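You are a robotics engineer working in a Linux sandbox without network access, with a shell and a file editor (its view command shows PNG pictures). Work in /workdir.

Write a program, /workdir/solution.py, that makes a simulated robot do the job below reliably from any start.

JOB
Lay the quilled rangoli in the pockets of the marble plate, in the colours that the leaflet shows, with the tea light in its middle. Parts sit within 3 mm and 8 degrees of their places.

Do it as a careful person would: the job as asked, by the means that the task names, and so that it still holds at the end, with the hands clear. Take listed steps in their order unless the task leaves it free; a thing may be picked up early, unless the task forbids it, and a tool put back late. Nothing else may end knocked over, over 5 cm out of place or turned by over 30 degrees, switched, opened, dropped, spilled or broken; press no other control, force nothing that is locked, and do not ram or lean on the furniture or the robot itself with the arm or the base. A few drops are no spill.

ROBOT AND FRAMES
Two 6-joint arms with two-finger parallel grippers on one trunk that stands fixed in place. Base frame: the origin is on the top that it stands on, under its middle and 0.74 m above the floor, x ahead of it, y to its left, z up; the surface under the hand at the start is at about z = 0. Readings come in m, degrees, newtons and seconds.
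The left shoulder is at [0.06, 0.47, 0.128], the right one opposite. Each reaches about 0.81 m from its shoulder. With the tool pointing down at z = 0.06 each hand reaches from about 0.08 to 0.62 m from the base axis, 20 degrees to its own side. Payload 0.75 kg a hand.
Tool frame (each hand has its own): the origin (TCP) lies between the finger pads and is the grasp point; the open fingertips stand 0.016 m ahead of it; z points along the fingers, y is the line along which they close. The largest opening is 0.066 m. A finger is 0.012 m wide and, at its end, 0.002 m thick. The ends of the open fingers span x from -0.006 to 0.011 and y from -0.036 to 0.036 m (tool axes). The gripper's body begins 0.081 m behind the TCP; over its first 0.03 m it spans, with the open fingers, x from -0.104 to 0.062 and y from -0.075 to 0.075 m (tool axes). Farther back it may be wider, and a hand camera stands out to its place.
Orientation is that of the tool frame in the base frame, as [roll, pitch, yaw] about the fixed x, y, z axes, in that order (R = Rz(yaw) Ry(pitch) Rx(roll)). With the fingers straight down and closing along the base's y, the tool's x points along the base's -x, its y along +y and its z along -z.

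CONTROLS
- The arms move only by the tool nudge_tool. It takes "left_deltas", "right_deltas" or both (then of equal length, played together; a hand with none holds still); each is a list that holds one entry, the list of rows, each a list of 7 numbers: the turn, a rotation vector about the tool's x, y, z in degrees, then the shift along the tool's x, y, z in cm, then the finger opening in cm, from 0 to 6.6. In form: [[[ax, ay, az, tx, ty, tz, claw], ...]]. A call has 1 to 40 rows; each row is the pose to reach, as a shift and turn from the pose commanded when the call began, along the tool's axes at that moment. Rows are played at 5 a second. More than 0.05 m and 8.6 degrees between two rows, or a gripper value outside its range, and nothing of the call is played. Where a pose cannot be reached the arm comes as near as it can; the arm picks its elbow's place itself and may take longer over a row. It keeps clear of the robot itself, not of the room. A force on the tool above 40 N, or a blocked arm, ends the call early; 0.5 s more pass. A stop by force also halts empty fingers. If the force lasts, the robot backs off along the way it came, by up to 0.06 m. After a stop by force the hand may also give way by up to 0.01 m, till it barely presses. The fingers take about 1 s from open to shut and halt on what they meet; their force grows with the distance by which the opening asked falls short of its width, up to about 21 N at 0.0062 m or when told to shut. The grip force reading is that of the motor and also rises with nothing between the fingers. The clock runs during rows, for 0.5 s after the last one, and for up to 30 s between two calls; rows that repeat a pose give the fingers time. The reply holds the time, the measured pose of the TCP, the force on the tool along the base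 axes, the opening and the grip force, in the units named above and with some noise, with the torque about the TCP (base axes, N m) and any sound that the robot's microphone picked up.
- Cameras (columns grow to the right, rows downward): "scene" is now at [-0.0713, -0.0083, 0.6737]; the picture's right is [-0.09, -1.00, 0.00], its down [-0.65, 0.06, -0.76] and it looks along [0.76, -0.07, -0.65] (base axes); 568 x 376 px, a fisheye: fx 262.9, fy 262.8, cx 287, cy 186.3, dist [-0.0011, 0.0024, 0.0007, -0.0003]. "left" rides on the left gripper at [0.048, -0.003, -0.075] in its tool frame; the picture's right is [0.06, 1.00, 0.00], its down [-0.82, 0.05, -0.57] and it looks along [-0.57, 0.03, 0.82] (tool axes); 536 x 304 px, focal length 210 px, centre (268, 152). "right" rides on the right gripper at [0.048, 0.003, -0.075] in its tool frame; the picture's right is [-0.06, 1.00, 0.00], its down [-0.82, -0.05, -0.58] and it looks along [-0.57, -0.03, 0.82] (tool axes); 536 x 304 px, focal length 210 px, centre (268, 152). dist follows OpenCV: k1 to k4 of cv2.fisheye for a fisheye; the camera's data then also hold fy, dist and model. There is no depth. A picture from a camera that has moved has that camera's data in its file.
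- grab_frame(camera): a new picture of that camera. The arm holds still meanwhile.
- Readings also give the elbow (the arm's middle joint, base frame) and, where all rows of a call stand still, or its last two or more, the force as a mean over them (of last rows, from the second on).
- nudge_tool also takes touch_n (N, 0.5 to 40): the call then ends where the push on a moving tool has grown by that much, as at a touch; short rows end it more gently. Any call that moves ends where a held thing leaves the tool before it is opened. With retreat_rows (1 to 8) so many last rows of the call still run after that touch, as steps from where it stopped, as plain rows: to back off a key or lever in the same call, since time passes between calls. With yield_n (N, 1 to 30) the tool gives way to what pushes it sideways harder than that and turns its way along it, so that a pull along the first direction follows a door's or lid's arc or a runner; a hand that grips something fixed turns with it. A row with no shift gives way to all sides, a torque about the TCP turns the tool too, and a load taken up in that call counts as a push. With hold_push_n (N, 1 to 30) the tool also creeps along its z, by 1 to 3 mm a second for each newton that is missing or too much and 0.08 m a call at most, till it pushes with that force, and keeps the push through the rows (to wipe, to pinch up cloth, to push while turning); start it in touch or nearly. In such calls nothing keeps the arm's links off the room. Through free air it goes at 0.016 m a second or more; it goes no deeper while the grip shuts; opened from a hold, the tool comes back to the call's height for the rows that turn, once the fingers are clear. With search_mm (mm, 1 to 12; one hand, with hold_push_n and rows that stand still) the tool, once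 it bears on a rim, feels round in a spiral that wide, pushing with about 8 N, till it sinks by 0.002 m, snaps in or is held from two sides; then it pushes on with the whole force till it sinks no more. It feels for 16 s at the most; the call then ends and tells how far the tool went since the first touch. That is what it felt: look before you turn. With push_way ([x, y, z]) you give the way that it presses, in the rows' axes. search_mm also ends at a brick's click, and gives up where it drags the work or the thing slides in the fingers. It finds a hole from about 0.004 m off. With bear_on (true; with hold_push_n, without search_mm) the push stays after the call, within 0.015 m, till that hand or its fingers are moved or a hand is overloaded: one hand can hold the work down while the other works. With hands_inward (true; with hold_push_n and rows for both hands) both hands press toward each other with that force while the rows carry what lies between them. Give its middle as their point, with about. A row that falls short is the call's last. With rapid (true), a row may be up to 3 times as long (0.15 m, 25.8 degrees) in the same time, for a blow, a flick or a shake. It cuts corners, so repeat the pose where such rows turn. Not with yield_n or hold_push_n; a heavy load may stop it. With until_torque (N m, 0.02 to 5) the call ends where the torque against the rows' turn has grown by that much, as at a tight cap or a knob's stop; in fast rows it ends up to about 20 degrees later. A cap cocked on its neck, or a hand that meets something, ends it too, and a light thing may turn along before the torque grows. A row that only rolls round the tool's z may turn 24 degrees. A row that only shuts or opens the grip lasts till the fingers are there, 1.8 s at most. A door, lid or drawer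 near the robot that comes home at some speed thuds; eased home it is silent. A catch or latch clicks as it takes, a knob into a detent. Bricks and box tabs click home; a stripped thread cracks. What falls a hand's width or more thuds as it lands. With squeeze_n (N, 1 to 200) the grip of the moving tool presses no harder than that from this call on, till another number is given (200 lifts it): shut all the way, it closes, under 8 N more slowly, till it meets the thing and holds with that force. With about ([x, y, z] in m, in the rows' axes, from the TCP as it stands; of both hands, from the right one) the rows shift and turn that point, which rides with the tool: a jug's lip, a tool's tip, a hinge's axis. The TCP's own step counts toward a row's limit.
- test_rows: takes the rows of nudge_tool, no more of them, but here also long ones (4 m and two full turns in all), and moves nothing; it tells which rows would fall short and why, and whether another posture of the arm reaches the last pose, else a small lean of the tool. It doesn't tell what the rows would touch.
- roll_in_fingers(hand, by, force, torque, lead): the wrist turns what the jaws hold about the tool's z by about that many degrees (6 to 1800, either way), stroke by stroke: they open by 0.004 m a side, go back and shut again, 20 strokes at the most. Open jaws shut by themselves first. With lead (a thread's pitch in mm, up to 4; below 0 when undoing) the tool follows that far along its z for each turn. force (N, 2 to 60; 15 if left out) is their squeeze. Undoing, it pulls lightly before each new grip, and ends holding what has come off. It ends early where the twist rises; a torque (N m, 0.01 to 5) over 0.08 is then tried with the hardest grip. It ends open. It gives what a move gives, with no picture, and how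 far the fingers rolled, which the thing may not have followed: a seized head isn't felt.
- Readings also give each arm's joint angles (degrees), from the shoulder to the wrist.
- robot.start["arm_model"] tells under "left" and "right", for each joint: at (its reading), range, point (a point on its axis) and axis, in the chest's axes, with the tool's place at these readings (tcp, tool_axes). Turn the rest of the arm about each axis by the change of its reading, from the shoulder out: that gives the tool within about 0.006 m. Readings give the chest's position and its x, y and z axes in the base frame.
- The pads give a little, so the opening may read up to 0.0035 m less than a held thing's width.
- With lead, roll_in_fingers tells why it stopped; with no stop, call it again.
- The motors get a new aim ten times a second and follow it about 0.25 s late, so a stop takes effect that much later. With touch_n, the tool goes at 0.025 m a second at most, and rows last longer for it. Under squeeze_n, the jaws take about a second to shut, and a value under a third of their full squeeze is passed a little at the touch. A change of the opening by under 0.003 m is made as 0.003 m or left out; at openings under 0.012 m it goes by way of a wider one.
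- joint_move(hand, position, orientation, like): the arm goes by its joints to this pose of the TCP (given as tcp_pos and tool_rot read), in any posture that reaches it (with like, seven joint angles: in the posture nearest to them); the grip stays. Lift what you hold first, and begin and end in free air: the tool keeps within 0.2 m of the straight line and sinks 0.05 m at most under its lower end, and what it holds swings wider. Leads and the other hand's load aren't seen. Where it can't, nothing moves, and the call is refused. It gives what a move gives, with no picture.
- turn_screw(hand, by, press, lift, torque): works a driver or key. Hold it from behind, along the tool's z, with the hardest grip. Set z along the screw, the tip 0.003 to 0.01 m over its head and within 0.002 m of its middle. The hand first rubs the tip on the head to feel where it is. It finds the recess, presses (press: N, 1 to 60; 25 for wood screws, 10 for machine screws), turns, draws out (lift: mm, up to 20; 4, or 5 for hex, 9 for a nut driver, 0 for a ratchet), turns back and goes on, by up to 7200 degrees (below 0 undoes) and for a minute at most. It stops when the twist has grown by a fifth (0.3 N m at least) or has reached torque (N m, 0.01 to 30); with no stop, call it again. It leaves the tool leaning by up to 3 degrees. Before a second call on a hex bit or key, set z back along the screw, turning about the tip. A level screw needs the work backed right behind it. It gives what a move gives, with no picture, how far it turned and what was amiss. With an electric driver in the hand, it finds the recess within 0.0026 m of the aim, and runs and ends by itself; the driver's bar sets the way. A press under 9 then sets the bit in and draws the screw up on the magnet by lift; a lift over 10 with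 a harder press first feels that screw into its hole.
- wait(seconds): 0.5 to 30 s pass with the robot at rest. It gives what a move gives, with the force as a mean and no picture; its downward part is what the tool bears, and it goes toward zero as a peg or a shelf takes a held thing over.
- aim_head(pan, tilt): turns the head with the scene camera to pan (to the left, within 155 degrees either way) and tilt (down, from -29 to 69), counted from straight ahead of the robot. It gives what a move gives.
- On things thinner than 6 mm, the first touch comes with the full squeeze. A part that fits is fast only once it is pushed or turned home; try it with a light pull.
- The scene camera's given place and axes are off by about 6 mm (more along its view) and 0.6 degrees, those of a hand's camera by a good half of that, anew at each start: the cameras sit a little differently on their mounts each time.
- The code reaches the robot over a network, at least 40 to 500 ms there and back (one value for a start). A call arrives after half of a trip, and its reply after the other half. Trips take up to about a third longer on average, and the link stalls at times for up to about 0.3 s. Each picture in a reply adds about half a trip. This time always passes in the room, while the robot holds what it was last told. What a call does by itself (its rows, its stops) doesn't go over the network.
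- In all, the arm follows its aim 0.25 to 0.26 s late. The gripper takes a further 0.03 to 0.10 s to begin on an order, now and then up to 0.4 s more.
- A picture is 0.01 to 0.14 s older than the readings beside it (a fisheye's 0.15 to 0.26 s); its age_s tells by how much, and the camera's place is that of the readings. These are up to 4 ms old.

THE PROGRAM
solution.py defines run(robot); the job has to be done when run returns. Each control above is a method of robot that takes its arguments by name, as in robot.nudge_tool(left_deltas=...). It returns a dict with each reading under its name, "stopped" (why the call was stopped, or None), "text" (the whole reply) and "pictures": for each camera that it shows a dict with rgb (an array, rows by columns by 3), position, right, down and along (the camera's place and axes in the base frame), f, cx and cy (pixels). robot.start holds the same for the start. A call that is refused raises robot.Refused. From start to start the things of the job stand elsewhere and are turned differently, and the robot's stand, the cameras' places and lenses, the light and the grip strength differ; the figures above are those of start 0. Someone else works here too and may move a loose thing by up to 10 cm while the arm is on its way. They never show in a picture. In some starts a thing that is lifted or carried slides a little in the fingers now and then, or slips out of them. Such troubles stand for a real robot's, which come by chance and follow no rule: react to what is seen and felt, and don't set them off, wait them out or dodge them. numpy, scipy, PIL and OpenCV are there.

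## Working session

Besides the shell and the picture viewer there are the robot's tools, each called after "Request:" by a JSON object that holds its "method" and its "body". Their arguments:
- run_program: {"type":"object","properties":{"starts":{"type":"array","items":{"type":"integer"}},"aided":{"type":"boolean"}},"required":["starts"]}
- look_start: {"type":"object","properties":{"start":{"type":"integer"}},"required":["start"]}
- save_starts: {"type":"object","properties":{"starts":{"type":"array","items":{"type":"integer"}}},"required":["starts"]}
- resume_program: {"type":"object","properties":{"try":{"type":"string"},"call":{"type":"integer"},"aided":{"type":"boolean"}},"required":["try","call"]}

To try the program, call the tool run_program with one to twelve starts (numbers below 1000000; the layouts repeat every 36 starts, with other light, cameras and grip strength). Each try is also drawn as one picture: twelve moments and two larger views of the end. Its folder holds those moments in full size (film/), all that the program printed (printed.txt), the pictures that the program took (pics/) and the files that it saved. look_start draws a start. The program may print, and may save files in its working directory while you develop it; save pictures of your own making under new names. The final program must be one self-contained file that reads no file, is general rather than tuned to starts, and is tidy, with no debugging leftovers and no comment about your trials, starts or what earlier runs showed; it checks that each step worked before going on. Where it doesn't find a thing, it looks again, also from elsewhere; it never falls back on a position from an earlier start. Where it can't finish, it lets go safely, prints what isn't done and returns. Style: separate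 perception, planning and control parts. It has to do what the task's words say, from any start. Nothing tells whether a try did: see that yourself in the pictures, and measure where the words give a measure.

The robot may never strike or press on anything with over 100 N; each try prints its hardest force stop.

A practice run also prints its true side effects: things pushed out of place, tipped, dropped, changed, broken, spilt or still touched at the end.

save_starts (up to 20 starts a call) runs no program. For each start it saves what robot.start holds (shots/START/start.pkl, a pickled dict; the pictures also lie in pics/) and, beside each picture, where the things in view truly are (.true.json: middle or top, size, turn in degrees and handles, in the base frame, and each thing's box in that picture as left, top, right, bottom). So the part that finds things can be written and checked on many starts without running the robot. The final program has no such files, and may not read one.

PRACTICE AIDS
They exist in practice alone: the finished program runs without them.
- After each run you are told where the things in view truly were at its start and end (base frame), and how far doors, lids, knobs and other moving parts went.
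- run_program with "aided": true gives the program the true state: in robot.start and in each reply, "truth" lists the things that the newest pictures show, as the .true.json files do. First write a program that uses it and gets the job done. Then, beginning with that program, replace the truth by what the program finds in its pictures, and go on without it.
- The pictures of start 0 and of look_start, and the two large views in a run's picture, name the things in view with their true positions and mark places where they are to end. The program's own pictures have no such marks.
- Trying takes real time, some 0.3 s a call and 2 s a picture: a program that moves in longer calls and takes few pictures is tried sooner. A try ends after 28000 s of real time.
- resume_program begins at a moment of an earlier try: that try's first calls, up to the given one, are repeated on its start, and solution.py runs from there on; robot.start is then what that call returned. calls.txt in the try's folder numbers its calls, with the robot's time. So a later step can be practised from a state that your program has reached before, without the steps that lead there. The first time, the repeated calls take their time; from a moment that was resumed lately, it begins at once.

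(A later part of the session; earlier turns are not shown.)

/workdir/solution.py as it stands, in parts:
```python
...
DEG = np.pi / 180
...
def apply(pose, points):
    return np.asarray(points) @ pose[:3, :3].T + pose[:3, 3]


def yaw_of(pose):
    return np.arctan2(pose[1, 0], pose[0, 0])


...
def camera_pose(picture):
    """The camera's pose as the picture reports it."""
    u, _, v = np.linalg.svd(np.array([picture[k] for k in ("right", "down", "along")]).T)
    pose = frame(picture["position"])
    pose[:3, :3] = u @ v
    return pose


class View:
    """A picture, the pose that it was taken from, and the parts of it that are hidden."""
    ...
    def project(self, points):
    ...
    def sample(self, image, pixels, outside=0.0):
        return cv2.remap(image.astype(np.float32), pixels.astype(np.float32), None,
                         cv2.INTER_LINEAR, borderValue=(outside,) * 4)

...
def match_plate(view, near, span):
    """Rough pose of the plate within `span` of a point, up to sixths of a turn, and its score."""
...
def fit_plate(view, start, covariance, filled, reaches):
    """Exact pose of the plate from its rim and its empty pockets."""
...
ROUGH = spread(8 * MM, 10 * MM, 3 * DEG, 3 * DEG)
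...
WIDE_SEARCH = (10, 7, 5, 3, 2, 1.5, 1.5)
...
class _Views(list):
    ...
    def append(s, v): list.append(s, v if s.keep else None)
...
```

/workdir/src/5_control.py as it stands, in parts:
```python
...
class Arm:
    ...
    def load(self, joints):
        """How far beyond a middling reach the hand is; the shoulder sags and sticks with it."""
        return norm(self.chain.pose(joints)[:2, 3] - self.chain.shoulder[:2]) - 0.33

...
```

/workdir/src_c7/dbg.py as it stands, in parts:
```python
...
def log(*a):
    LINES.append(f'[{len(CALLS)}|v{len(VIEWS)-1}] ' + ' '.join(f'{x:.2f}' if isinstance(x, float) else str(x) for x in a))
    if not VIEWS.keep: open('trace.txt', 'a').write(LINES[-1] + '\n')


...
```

View /workdir/runs/026_start60/film.png

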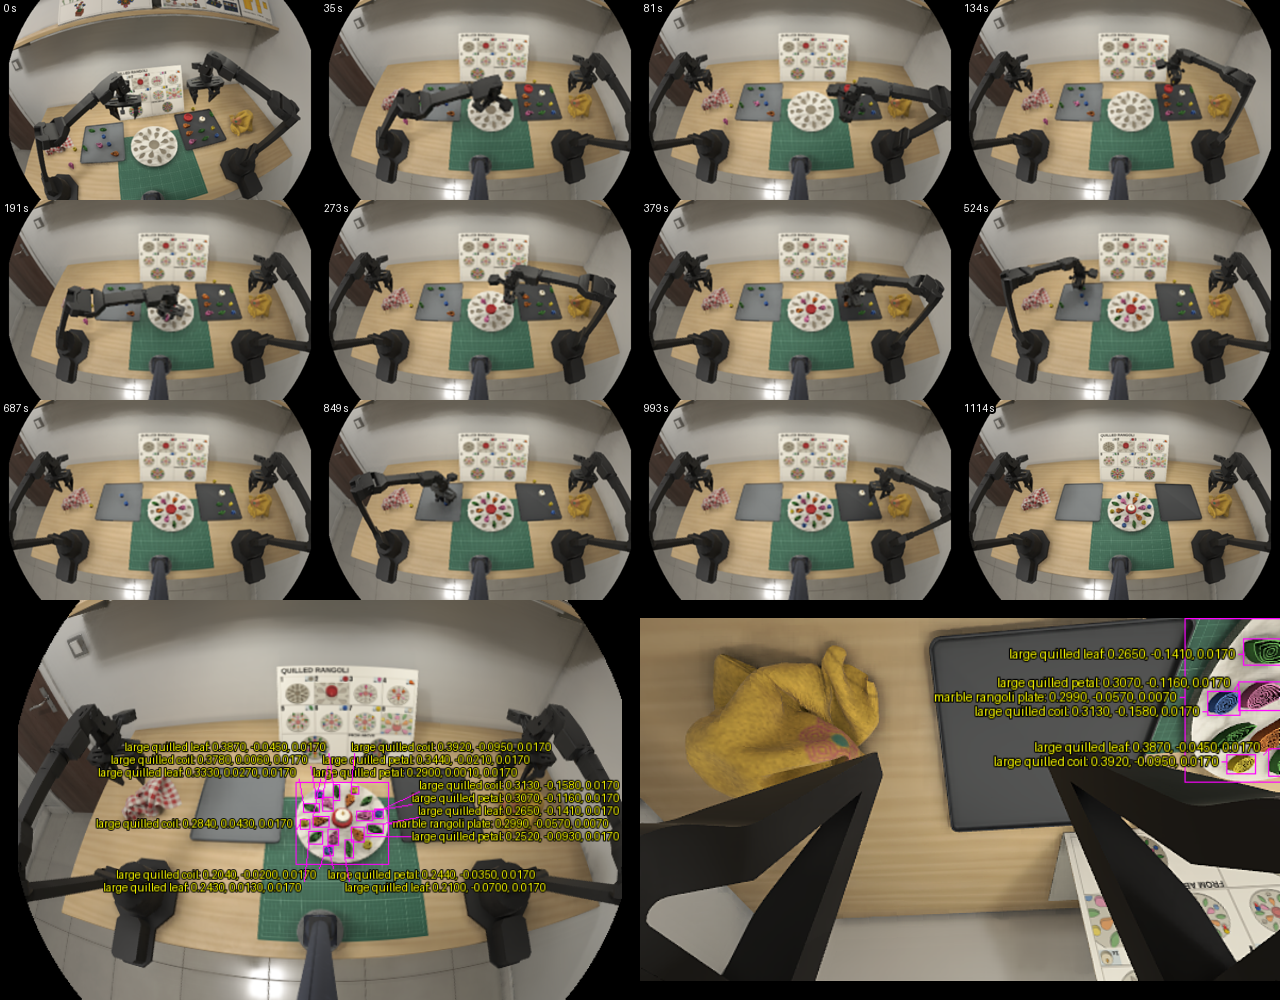

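```bash
cd /workdir && awk '/\|v58\] ==/,/\|v75\] ==/' runs/026_start60/trace.txt | grep -v settle | cut -c1-140 | head -90; echo; awk '/\|v29\] ==/,/REJECTED/' runs/026_start65/trace.txt | grep -v settle | cut -c1-140
```

```text
[247|v58] == green leaf [449.76 232.39   2.  ] pocket 9 left 2.06 0.00 
[249|v59] inspect green leaf 0.81 87 0.99 -0.31 [448.44 234.87   3.91  -0.01   0.    86.72]
[249|v59] room 29.20
[251|v60] inspect green leaf 0.85 82 0.93 -0.15 [448.43 234.55   3.99  -0.01   0.05  86.56]
[251|v60] room 28.17
[257|v60] grip 17.80 [ 0.52  2.41 -0.35 -0.55 -0.08 -0.34]
[261|v61]   face 0.88013476 [-1.83 -0.05 -0.51 -0.11  2.83  0.58]
[261|v61]   face 0.86198175 [ 0.25  0.05  0.03 -0.01  0.06  0.23]
[261|v61] held [-0.84  0.04  0.03 -0.01  0.06  0.8 ] y -0.15 w 17.80
[261|v61] plate 128 1.00 -0.07 [-0.05  0.08  0.04  0.04  0.02 -0.02]
[262|v61]   down [-1.49 -0.16 13.76  0.14  0.06 -0.15]
[263|v61]   trim [-1.2  -0.07  9.07  0.24  0.07 -0.14]
[264|v61]   trim [-0.51 -1.59  5.54 -0.36 -0.09  0.37]
[265|v61]   trim [ 1.47  0.46  5.26 -0.06 -0.06  0.06]
[266|v61]   press [ 1.45  1.78  3.79  0.53  0.09 -0.23] [0. 0.]
[267|v61]   circle [ 1.26  0.95  3.7   0.75  0.02 -0.92] [-1.02 -1.24]
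[268|v61]   circle [ 0.77  0.2   2.89  0.45 -0.   -0.92] [-1.9  -1.91]
[269|v61]   circle [-1.02  0.13  0.56  0.13  0.17 -0.62] [-2.43 -2.05]
[273|v62] plate 225 0.96 -0.11 [ 0.14 -0.04 -0.37  0.11  0.05  0.02]
[273|v62]   face 0.8095931 [ 0.15  0.27  1.46  0.82 -4.65 -0.92]
[273|v62] CHECK green leaf [-1.07  0.06  1.41  0.82 -4.65 -0.92] tilt 4.72
[273|v62] REJECTED
[277|v62] grip 17.80 [-0.36  0.29  2.24 -0.34  0.06 -0.05]
[285|v62] == green leaf [448.43 234.55   3.99] pocket 7 left 0.41 0.00 
[287|v63] inspect green leaf 0.83 85 0.97 -0.21 [449.78 235.9    3.93  -0.01   0.03  87.18]
[287|v63] room 27.21
[289|v64] inspect green leaf 0.86 78 0.89 -0.08 [449.8  235.6    3.92   0.04   0.12  86.98]
[289|v64] room 27.17
[295|v64] grip 17.80 [ 0.08 -0.58 -1.09 -0.03  0.07 -0.02]
[299|v65]   face 0.84166944 [-2.67  0.31 -1.2   1.16  4.38 -0.36]
[299|v65]   face 0.8263422 [ 0.61  0.09  0.02 -0.01  0.05  0.38]
[299|v65] held [-0.92  0.1   0.02 -0.01  0.05  0.07] y -0.12 w 17.80
[299|v65] plate 123 1.00 -0.08 [-0.22 -0.1   0.13 -0.04  0.03  0.03]
[300|v65]   down [-0.91  0.85 12.32  0.04  0.02 -0.1 ]
[301|v65]   trim [-1.13  0.07  9.23 -0.06  0.01  0.  ]
[302|v65]   trim [-0.47  0.87  6.73 -0.06  0.01  0.01]
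[303|v65]   trim [-0.2   1.29  5.02  0.26 -0.16  0.01]
[304|v65]   press [-0.1   0.02 -0.46 -0.06  0.01 -0.08] [0. 0.]
[308|v66] plate 239 0.94 -0.09 [-0.21 -0.1  -0.09 -0.05 -0.08  0.  ]
[308|v66]   face 0.78529793 [ 0.05 -0.08 -0.24  0.22  0.77 -0.54]
[308|v66] CHECK green leaf [ 0.25 -0.13 -0.24  0.22  0.77 -0.54] tilt 0.80
[309|v66] == green leaf [325.86 341.14   3.98] pocket 9 left 10.12 0.00 
[311|v67] inspect green leaf 0.86 86 0.98 0.05 [325.79 341.18   3.93  -0.02  -0.03  37.42]
[311|v67] room 6.72
[313|v68] inspect green leaf 0.87 80 0.91 0.37 [325.98 341.29   3.96   0.02  -0.04  37.92]
[313|v68] room 5.25
[314|v68] DRAW left 8.38 0.00 0.00
[316|v69] inspect green leaf 0.84 85 0.97 0.15 [325.9  341.22   3.93  -0.    -0.01  37.06]
[316|v69] room 6.78
[318|v70] inspect green leaf 0.87 83 0.94 0.41 [325.81 341.58   3.93  -0.04  -0.04  37.56]
[318|v70] room 5.29
[323|v70] grip 17.80 [ 0.46 -1.26 -0.1   0.02  0.1  -0.09]
[329|v70] == green leaf [328.59 325.83   3.93] pocket 9 left 2.14 0.00 
[331|v71] inspect green leaf 0.84 84 0.95 0.06 [327.38 323.18   3.9   -0.02  -0.04  36.93]
[331|v71] room 28.19
[333|v72] inspect green leaf 0.85 77 0.88 0.05 [327.62 323.41   4.06  -0.02  -0.04  36.92]
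[333|v72] room 37.40
[337|v72] grip 17.80 [ 0.14  0.23  0.83  0.01  0.04 -0.23]
[341|v73]   face 0.86654824 [ 0.04  0.   -0.27 -1.46 -0.28  0.08]
[341|v73]   face 0.8602223 [-0.13 -0.02 -0.01 -0.    0.   -0.08]
[341|v73] held [-0.16  0.36 -0.01 -0.    0.    0.  ] y 0.36 w 17.80
[341|v73] plate 128 1.00 -0.06 [ 0.21  0.37  0.04  0.03 -0.02  0.05]
[342|v73]   down [ 0.26  0.76 12.63  0.19 -0.09 -0.35]
[343|v73]   trim [ 0.03 -0.12  8.16 -0.01 -0.    0.26]
[344|v73]   trim [-0.1  -0.85  7.17 -0.12  0.09  0.27]
[345|v73]   trim [ 0.91 -0.15  7.27 -0.02  0.09  0.17]
[346|v73]   press [ 1.3  -0.61  3.77 -0.11 -0.02 -0.13] [0. 0.]
[347|v73]   circle [ 1.07 -0.23  3.27 -0.31 -0.05 -0.32] [-0.91  0.43]
[348|v73]   circle [-0.6  -0.27  1.18 -0.22  0.07 -0.22] [-1.66  0.59]
[352|v74] plate 189 0.94 -0.10 [ 0.21 -0.31  0.07  0.02 -0.04 -0.03]
[352|v74]   face 0.863386 [ 1.02  0.15  1.35  0.36 -5.5   0.16]
[352|v74] CHECK green leaf [-0.42  0.05  1.28  0.36 -5.5   0.16] tilt 5.52
[352|v74] REJECTED
[359|v74] grip 18.10 [-0.94 -1.   -0.56  0.05  0.05 -0.01]
[366|v74] == green leaf [327.62 323.41   4.06] pocket 9 left 2.11 0.00 
[368|v75] inspect green leaf 0.81 85 0.97 -0.13 [325.58 324.25   3.95  -0.06  -0.05  35.05]
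[368|v75] room 27.28
[370|v76] inspect green leaf 0.84 70 0.80 0.00 [325.85 324.07   3.83  -0.09  -0.06  35.2 ]
[370|v76] room 35.90
[373|v76] grip 17.80 [-0.17  0.13  0.32  0.01  0.01 -0.16]
[377|v77]   face 0.8701722 [ 0.39 -0.06  0.19 -1.81  0.03  0.6 ]
[377|v77]   face 0.87165755 [ 0.11  0.02  0.    0.   -0.   -0.22]
[377|v77] held [ 0.5   0.43  0.    0.   -0.    0.38] y 0.42 w 17.80
[377|v77] plate 125 1.00 -0.08 [-0.21  0.12 -0.06  0.04  0.04  0.02]
[378|v77]   down [-0.87 -0.5  13.95 -0.13 -0.24  0.12]
[379|v77]   trim [-0.95  0.46  8.34  0.16 -0.22 -0.17]
[380|v77]   trim [-1.04  0.09  5.47 -0.05 -0.04 -0.26]
[381|v77]   trim [0.36 0.34 4.88 0.14 0.08 0.04]
[382|v77]   press [ 0.76 -0.77  3.9  -0.26  0.04  0.04] [0. 0.]
[383|v77]   circle [ 0.56 -0.41  3.8  -0.17  0.15  0.04] [-0.53  0.54]

[82|v29] == pink petal [334.95 170.71   2.  ] pocket 2 left 2.55 -8.00 
[85|v30] inspect pink petal 0.91 96 1.00 0.36 [334.22 172.22   4.03   0.04  -0.   -82.52]
[85|v30] room 27.76
[87|v31] inspect pink petal 0.91 96 1.00 0.28 [334.33 172.31   4.19   0.1    0.08 -82.42]
[87|v31] room 26.75
[93|v31] grip 25.30 [-1.26  0.66  0.84  0.02 -0.01 -0.06]
[98|v32]   face 0.9212117 [-1.39 -0.15 -0.64  0.27  0.53 -0.07]
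[98|v32]   face 0.91313076 [ 0.47  0.04 -0.04  0.01 -0.02 -0.  ]
[98|v32] held [-0.79 -0.17 -0.04  0.01 -0.02 -0.07] y 0.17 w 25.30
[98|v32] plate 260 1.00 -0.03 [-0.2   0.24  0.21  0.02  0.02 -0.03]
[99|v32]   down [ 0.79 -0.83  9.52  0.01  0.11  0.03]
[100|v32]   trim [ 0.44  0.67  7.89  0.01 -0.19  0.03]
[101|v32]   trim [ 1.2   0.69  4.6   0.   -0.09 -0.06]
[102|v32]   trim [-0.55  0.59  6.6   0.01 -0.09  0.03]
[103|v32]   press [-0.9   0.08  0.52 -0.09  0.21  0.07] [0. 0.]
[107|v33] plate 430 0.99 -0.05 [ 0.18 -0.   -0.09 -0.    0.    0.11]
[107|v33]   face 0.82554084 [-1.61 -0.16  1.15 -0.56  5.85 -0.08]
[107|v33] CHECK pink petal [-0.08 -0.02  1.07 -0.56  5.85 -0.08] tilt 5.88
[107|v33] REJECTED
```

```bash
cd /workdir && python3 - <<'EOF'
import json,glob
R={}
for f in glob.glob('shots/*/pics/*scene*.true.json')+glob.glob('shots/*/*scene*.true.json'):
    s=int(f.split('/')[1]); d=json.load(open(f))
    th=d if isinstance(d,list) else d.get('things',d)
    for t in th:
        if 'plate' in t.get('name',''): R[s]=t
print(sorted((s,t.get('turn',t.get('turned',t))) for s,t in R.items()) if R and not isinstance(list(R.values())[0].get('turn',0),dict) else list(R.items())[:1])
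print(list(R.items())[0])
EOF
for d in runs/02[2456]_*; do echo -n "${d:5} $(grep -h calib $d/trace.txt | tail -1 | tr -d '[]' | awk '{print $9}') ; "; done
```

```text
[(0, {'name': 'marble rangoli plate', 'centre': [0.337, -0.006, 0.007], 'size': [0.25, 0.25, 0.014], 'yaw': -83.0, 'tilt': 0, 'foot_top_z': [0.0, 0.014], 'box': [230, 233, 316, 306]}), (1, {'name': 'marble rangoli plate', 'centre': [0.295, 0.04, 0.007], 'size': [0.25, 0.25, 0.014], 'yaw': -88.0, 'tilt': 0, 'foot_top_z': [0.0, 0.014], 'box': [218, 104, 306, 181]}), (2, {'name': 'marble rangoli plate', 'centre': [0.27, -0.002, 0.007], 'size': [0.25, 0.25, 0.014], 'yaw': -93.0, 'tilt': 0, 'foot_top_z': [0.0, 0.014], 'box': [192, 185, 279, 266]}), (3, {'name': 'marble rangoli plate', 'centre': [0.357, 0.051, 0.007], 'size': [0.25, 0.25, 0.014], 'yaw': -94.0, 'tilt': 0, 'foot_top_z': [0.0, 0.014], 'box': [264, 110, 349, 181]}), (4, {'name': 'marble rangoli plate', 'centre': [0.292, -0.102, 0.007], 'size': [0.25, 0.25, 0.014], 'yaw': -96.0, 'tilt': 0, 'foot_top_z': [0.0, 0.014], 'box': [274, 130, 361, 207]}), (5, {'name': 'marble rangoli plate', 'centre': [0.333, -0.054, 0.007], 'size': [0.25, 0.25, 0.014], 'yaw': -171.0, 'tilt': 0, 'foot_top_z': [0.0, 0.014], 'box': [268, 134, 353, 207]}), (6, {'name': 'marble rangoli plate', 'centre': [0.295, 0.009, 0.007], 'size': [0.25, 0.25, 0.014], 'yaw': -90.0, 'tilt': 0, 'foot_top_z': [0.0, 0.014], 'box': [292, 109, 379, 186]}), (7, {'name': 'marble rangoli plate', 'centre': [0.353, -0.042, 0.007], 'size': [0.25, 0.25, 0.014], 'yaw': -88.0, 'tilt': 0, 'foot_top_z': [0.0, 0.014], 'box': [236, 128, 320, 199]}), (8, {'name': 'marble rangoli plate', 'centre': [0.313, 0.055, 0.007], 'size': [0.25, 0.25, 0.014], 'yaw': -94.0, 'tilt': 0, 'foot_top_z': [0.0, 0.014], 'box': [282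, 135, 368, 212]}), (9, {'name': 'marble rangoli plate', 'centre': [0.272, 0.006, 0.007], 'size': [0.25, 0.25, 0.014], 'yaw': -93.0, 'tilt': 0, 'foot_top_z': [0.0, 0.014], 'box': [284, 111, 374, 191]}), (10, {'name': 'marble rangoli plate', 'centre': [0.281, 0.0, 0.007], 'size': [0.25, 0.25, 0.014], 'yaw': -175.0, 'tilt': 0, 'foot_top_z': [0.0, 0.014], 'box': [266, 201, 356, 280]}), (11, {'name': 'marble rangoli plate', 'centre': [0.237, -0.005, 0.007], 'size': [0.25, 0.25, 0.014], 'yaw': -96.0, 'tilt': 0, 'foot_top_z': [0.0, 0.014], 'box': [277, 243, 372, 329]}), (12, {'name': 'marble rangoli plate', 'centre': [0.384, 0.029, 0.007], 'size': [0.25, 0.25, 0.014], 'yaw': -90.0, 'tilt': 0, 'foot_top_z': [0.0, 0.014], 'box': [237, 186, 319, 255]}), (13, {'name': 'marble rangoli plate', 'centre': [0.329, 0.045, 0.007], 'size': [0.25, 0.25, 0.014], 'yaw': -83.0, 'tilt': 0, 'foot_top_z': [0.0, 0.014], 'box': [255, 93, 343, 166]}), (14, {'name': 'marble rangoli plate', 'centre': [0.36, 0.102, 0.007], 'size': [0.25, 0.25, 0.014], 'yaw': -91.0, 'tilt': 0, 'foot_top_z': [0.0, 0.014], 'box': [259, 241, 345, 312]}), (15, {'name': 'marble rangoli plate', 'centre': [0.347, -0.054, 0.007], 'size': [0.25, 0.25, 0.014], 'yaw': -178.0, 'tilt': 0, 'foot_top_z': [0.0, 0.014], 'box': [242, 266, 332, 337]}), (16, {'name': 'marble rangoli plate', 'centre': [0.336, 0.111, 0.007], 'size': [0.25, 0.25, 0.014], 'yaw': -89.0, 'tilt': 0, 'foot_top_z': [0.0, 0.014], 'box': [226, 240, 314, 313]}), (17, {'name': 'marble rangoli plate', 'centre': [0.32, 0.099, 0.007], 'size': [0.25, 0.25, 0.014], 'yaw': -89.0, 'tilt': 0, 'foot_top_z': [0.0, 0.014], 'box': [255, 93, 343, 167]}), (18, {'name': 'marble rangoli plate', 'centre': [0.323, -0.05, 0.007], 'size': [0.25, 0.25, 0.014], 'yaw': -96.0, 'tilt': 0, 'foot_top_z':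 [0.0, 0.014], 'box': [208, 97, 296, 174]}), (19, {'name': 'marble rangoli plate', 'centre': [0.347, 0.037, 0.007], 'size': [0.25, 0.25, 0.014], 'yaw': -91.0, 'tilt': 0, 'foot_top_z': [0.0, 0.014], 'box': [281, 217, 367, 294]}), (20, {'name': 'marble rangoli plate', 'centre': [0.319, -0.013, 0.007], 'size': [0.25, 0.25, 0.014], 'yaw': -91.0, 'tilt': 0, 'foot_top_z': [0.0, 0.014], 'box': [272, 137, 357, 212]}), (21, {'name': 'marble rangoli plate', 'centre': [0.318, -0.044, 0.007], 'size': [0.25, 0.25, 0.014], 'yaw': -93.0, 'tilt': 0, 'foot_top_z': [0.0, 0.014], 'box': [198, 211, 285, 288]}), (22, {'name': 'marble rangoli plate', 'centre': [0.369, 0.036, 0.007], 'size': [0.25, 0.25, 0.014], 'yaw': 5.0, 'tilt': 0, 'foot_top_z': [0.0, 0.014], 'box': [283, 105, 366, 175]}), (23, {'name': 'marble rangoli plate', 'centre': [0.264, 0.044, 0.007], 'size': [0.25, 0.25, 0.014], 'yaw': -172.0, 'tilt': 0, 'foot_top_z': [0.0, 0.014], 'box': [263, 247, 356, 328]}), (24, {'name': 'marble rangoli plate', 'centre': [0.299, -0.057, 0.007], 'size': [0.25, 0.25, 0.014], 'yaw': -172.0, 'tilt': 0, 'foot_top_z': [0.0, 0.014], 'box': [292, 133, 379, 211]}), (25, {'name': 'marble rangoli plate', 'centre': [0.294, 0.044, 0.007], 'size': [0.25, 0.25, 0.014], 'yaw': -92.0, 'tilt': 0, 'foot_top_z': [0.0, 0.014], 'box': [196, 103, 286, 183]}), (26, {'name': 'marble rangoli plate', 'centre': [0.359, -0.054, 0.007], 'size': [0.25, 0.25, 0.014], 'yaw': -90.0, 'tilt': 0, 'foot_top_z': [0.0, 0.014], 'box': [225, 199, 310, 272]}), (27, {'name': 'marble rangoli plate', 'centre': [0.317, -0.016, 0.007], 'size': [0.25, 0.25, 0.014], 'yaw': -88.0, 'tilt': 0, 'foot_top_z': [0.0, 0.014], 'box': [256, 98, 345, 174]}), (28, {'name': 'marble rangoli plate', 'centre': [0.269, -0.004, 0.007], 'size': [0.25, 0.25, 0.014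], 'yaw': -90.0, 'tilt': 0, 'foot_top_z': [0.0, 0.014], 'box': [195, 127, 284, 210]}), (29, {'name': 'marble rangoli plate', 'centre': [0.344, -0.099, 0.007], 'size': [0.25, 0.25, 0.014], 'yaw': -93.0, 'tilt': 0, 'foot_top_z': [0.0, 0.014], 'box': [296, 258, 385, 336]}), (30, {'name': 'marble rangoli plate', 'centre': [0.358, 0.038, 0.007], 'size': [0.25, 0.25, 0.014], 'yaw': -87.0, 'tilt': 0, 'foot_top_z': [0.0, 0.014], 'box': [193, 89, 278, 162]}), (31, {'name': 'marble rangoli plate', 'centre': [0.333, -0.017, 0.007], 'size': [0.25, 0.25, 0.014], 'yaw': -92.0, 'tilt': 0, 'foot_top_z': [0.0, 0.014], 'box': [233, 116, 322, 190]}), (32, {'name': 'marble rangoli plate', 'centre': [0.286, -0.11, 0.007], 'size': [0.25, 0.25, 0.014], 'yaw': -89.0, 'tilt': 0, 'foot_top_z': [0.0, 0.014], 'box': [246, 161, 334, 238]}), (33, {'name': 'marble rangoli plate', 'centre': [0.284, 0.061, 0.007], 'size': [0.25, 0.25, 0.014], 'yaw': -91.0, 'tilt': 0, 'foot_top_z': [0.0, 0.014], 'box': [224, 132, 313, 209]}), (34, {'name': 'marble rangoli plate', 'centre': [0.309, 0.003, 0.007], 'size': [0.25, 0.25, 0.014], 'yaw': -92.0, 'tilt': 0, 'foot_top_z': [0.0, 0.014], 'box': [305, 106, 391, 184]}), (35, {'name': 'marble rangoli plate', 'centre': [0.287, 0.027, 0.007], 'size': [0.25, 0.25, 0.014], 'yaw': -90.0, 'tilt': 0, 'foot_top_z': [0.0, 0.014], 'box': [207, 179, 295, 257]})]
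(3, {'name': 'marble rangoli plate', 'centre': [0.357, 0.051, 0.007], 'size': [0.25, 0.25, 0.014], 'yaw': -94.0, 'tilt': 0, 'foot_top_z': [0.0, 0.014], 'box': [264, 110, 349, 181]})
022_start39 -4.16 ; 022_start47 -6.23 ; 022_start52 0.05 ; 022_start69 -2.03 ; 024_start46 35.1 ; 024_start49 7.01 ; 024_start51 32.28 ; 024_start53 0.79 ; 024_start54 -5.75 ; 024_start55 -0.51 ; 025_start56 -0.87 ; 025_start58 35.31 ; 025_start60 38.11 ; 025_start61 -2.51 ; 025_start62 -0.49 ; 025_start63 2.43 ; 025_start64 0.05 ; 025_start65 -3.29 ; 025_start67 -1.84 ; 025_start70 -2.51 ; 026_start49 6.94 ; 026_start56 -0.8 ; 026_start60 38.17 ; 026_start65 -3.34 ; 
```

Request:
{"method": "look_start", "body": {"start": 22}}

```text
time_s: 0.0
left_tcp_pos: [0.32, 0.1492, 0.2822]
left_tool_rot: [179.2, -0.6, 179.7]
left_ft_force: [0.1, -0.5, -0.5]
left_ft_torque: [-0.04, -0.02, 0.0]
left_grip_width: 0.0661
left_gripper_force: 0.0
left_joint angles: [51.0, 13.1, 0.0, 62.4, 0.0, 105.6, 50.7]
left_elbow: [0.1387, 0.3721, 0.4069]
right_tcp_pos: [0.3162, -0.1566, 0.2606]
right_tool_rot: [-179.4, -0.6, -179.6]
right_ft_force: [-0.1, -0.6, -0.4]
right_ft_torque: [0.02, -0.02, 0.01]
right_grip_width: 0.0661
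right_gripper_force: 0.1
right_joint angles: [50.7, 10.1, 0.0, 70.8, 0.1, 100.0, 50.3]
right_elbow: [0.1309, -0.384, 0.4131]
chest position: [0.0001, -0.0001, 0.1282]
chest axes: [[1.0, 0.0004, 0.0], [-0.0004, 1.0, 0.0], [0.0, 0.0, 1.0]]
head pan, tilt: [15.7, 65.2]
pictures: runs/027_start22/pics/000_scene.png, runs/027_start22/pics/000_right.png, runs/027_start22/pics/000_left.png
```

View /workdir/runs/027_start22/pics/000_scene.png

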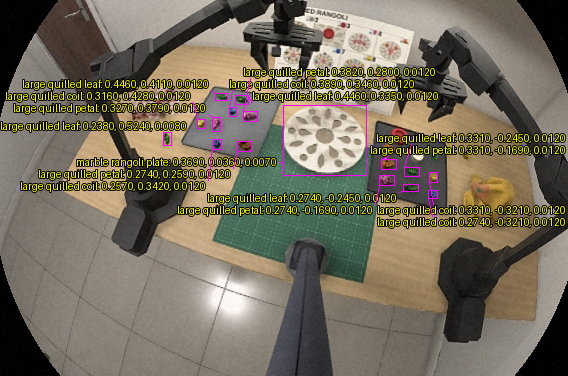

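```bash
cd /workdir && ls runs/027_start22/ runs/027_start22/pics; python3 - <<'EOF'
import pickle,cv2,numpy as np
# the leaflet as a hand camera saw it in a run
st,calls=pickle.load(open('runs/025_start58/log.pkl','rb'))
P=[c[2]['pictures'][c[1]['camera']] for c in calls if c[0]=='grab_frame']
s=[p for p in P if p.get('dist') is not None]
im=np.asarray(s[0]['rgb'])[:,:,::-1]; print(im.shape)
cv2.imwrite('v/a.png',cv2.resize(im[10:270,170:400],None,fx=4,fy=4,interpolation=cv2.INTER_CUBIC))
EOF
```

```text
runs/027_start22/:
pics

runs/027_start22/pics:
000_left.json
000_left.png
000_right.json
000_right.png
000_scene.json
000_scene.png
(376, 568, 3)
```

View /workdir/v/a.png

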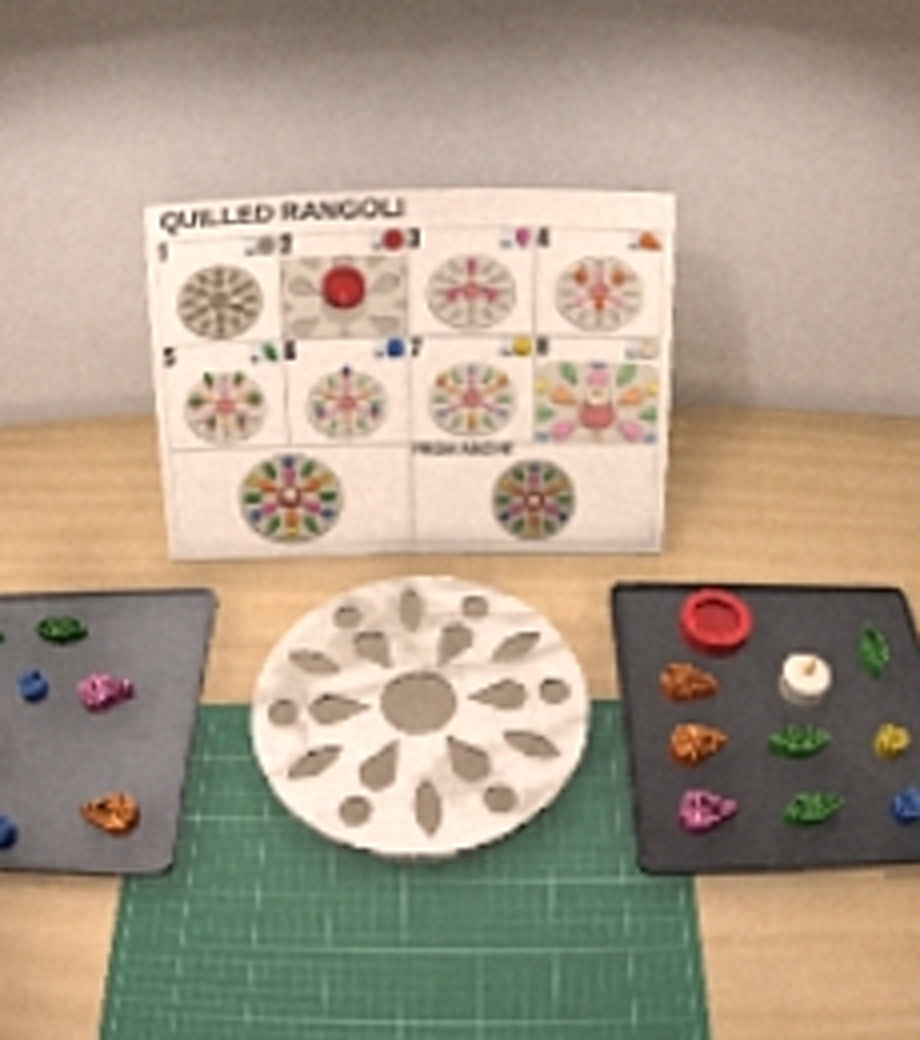

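```bash
cd /workdir && cat > t67.py <<'EOF'
import pickle,sys,numpy as np,cv2
g={}; exec(open('solution.py').read().split('import resource')[0],g)
g['log']=lambda *a:None
globals().update(g)
out=[]
for r in('024_start49','024_start46','025_start58','024_start51'):
    st,calls=pickle.load(open(f'runs/{r}/log.pkl','rb'))
    p=[c[2]['pictures']['left'] for c in calls if c[0]=='grab_frame' and c[1]['camera']=='left'][0]
    v=View(p,camera_pose(p)); s,pl=match_plate(v,(0.32,0),0.12); f=fit_plate(v,pl,ROUGH,[],WIDE_SEARCH)
    t=np.linspace(0.13,-0.13,320); y,x=np.meshgrid(t,t)
    im=v.sample(v.raw.mean(2),v.project(apply(f.pose,np.dstack([x,y,0*x]))))
    m=np.percentile(im,75); im=np.clip((im/m-0.8)/0.25,0,1)
    out.append((im*255).astype(np.uint8)); print(r,yaw_of(f.pose)/DEG)
cv2.imwrite('v/a.png',np.hstack(out))
EOF
python3 t67.py
```

```text
024_start49 2.110635533960113
024_start46 33.472289255987924
025_start58 34.075661359319696
024_start51 30.51715446215434
```

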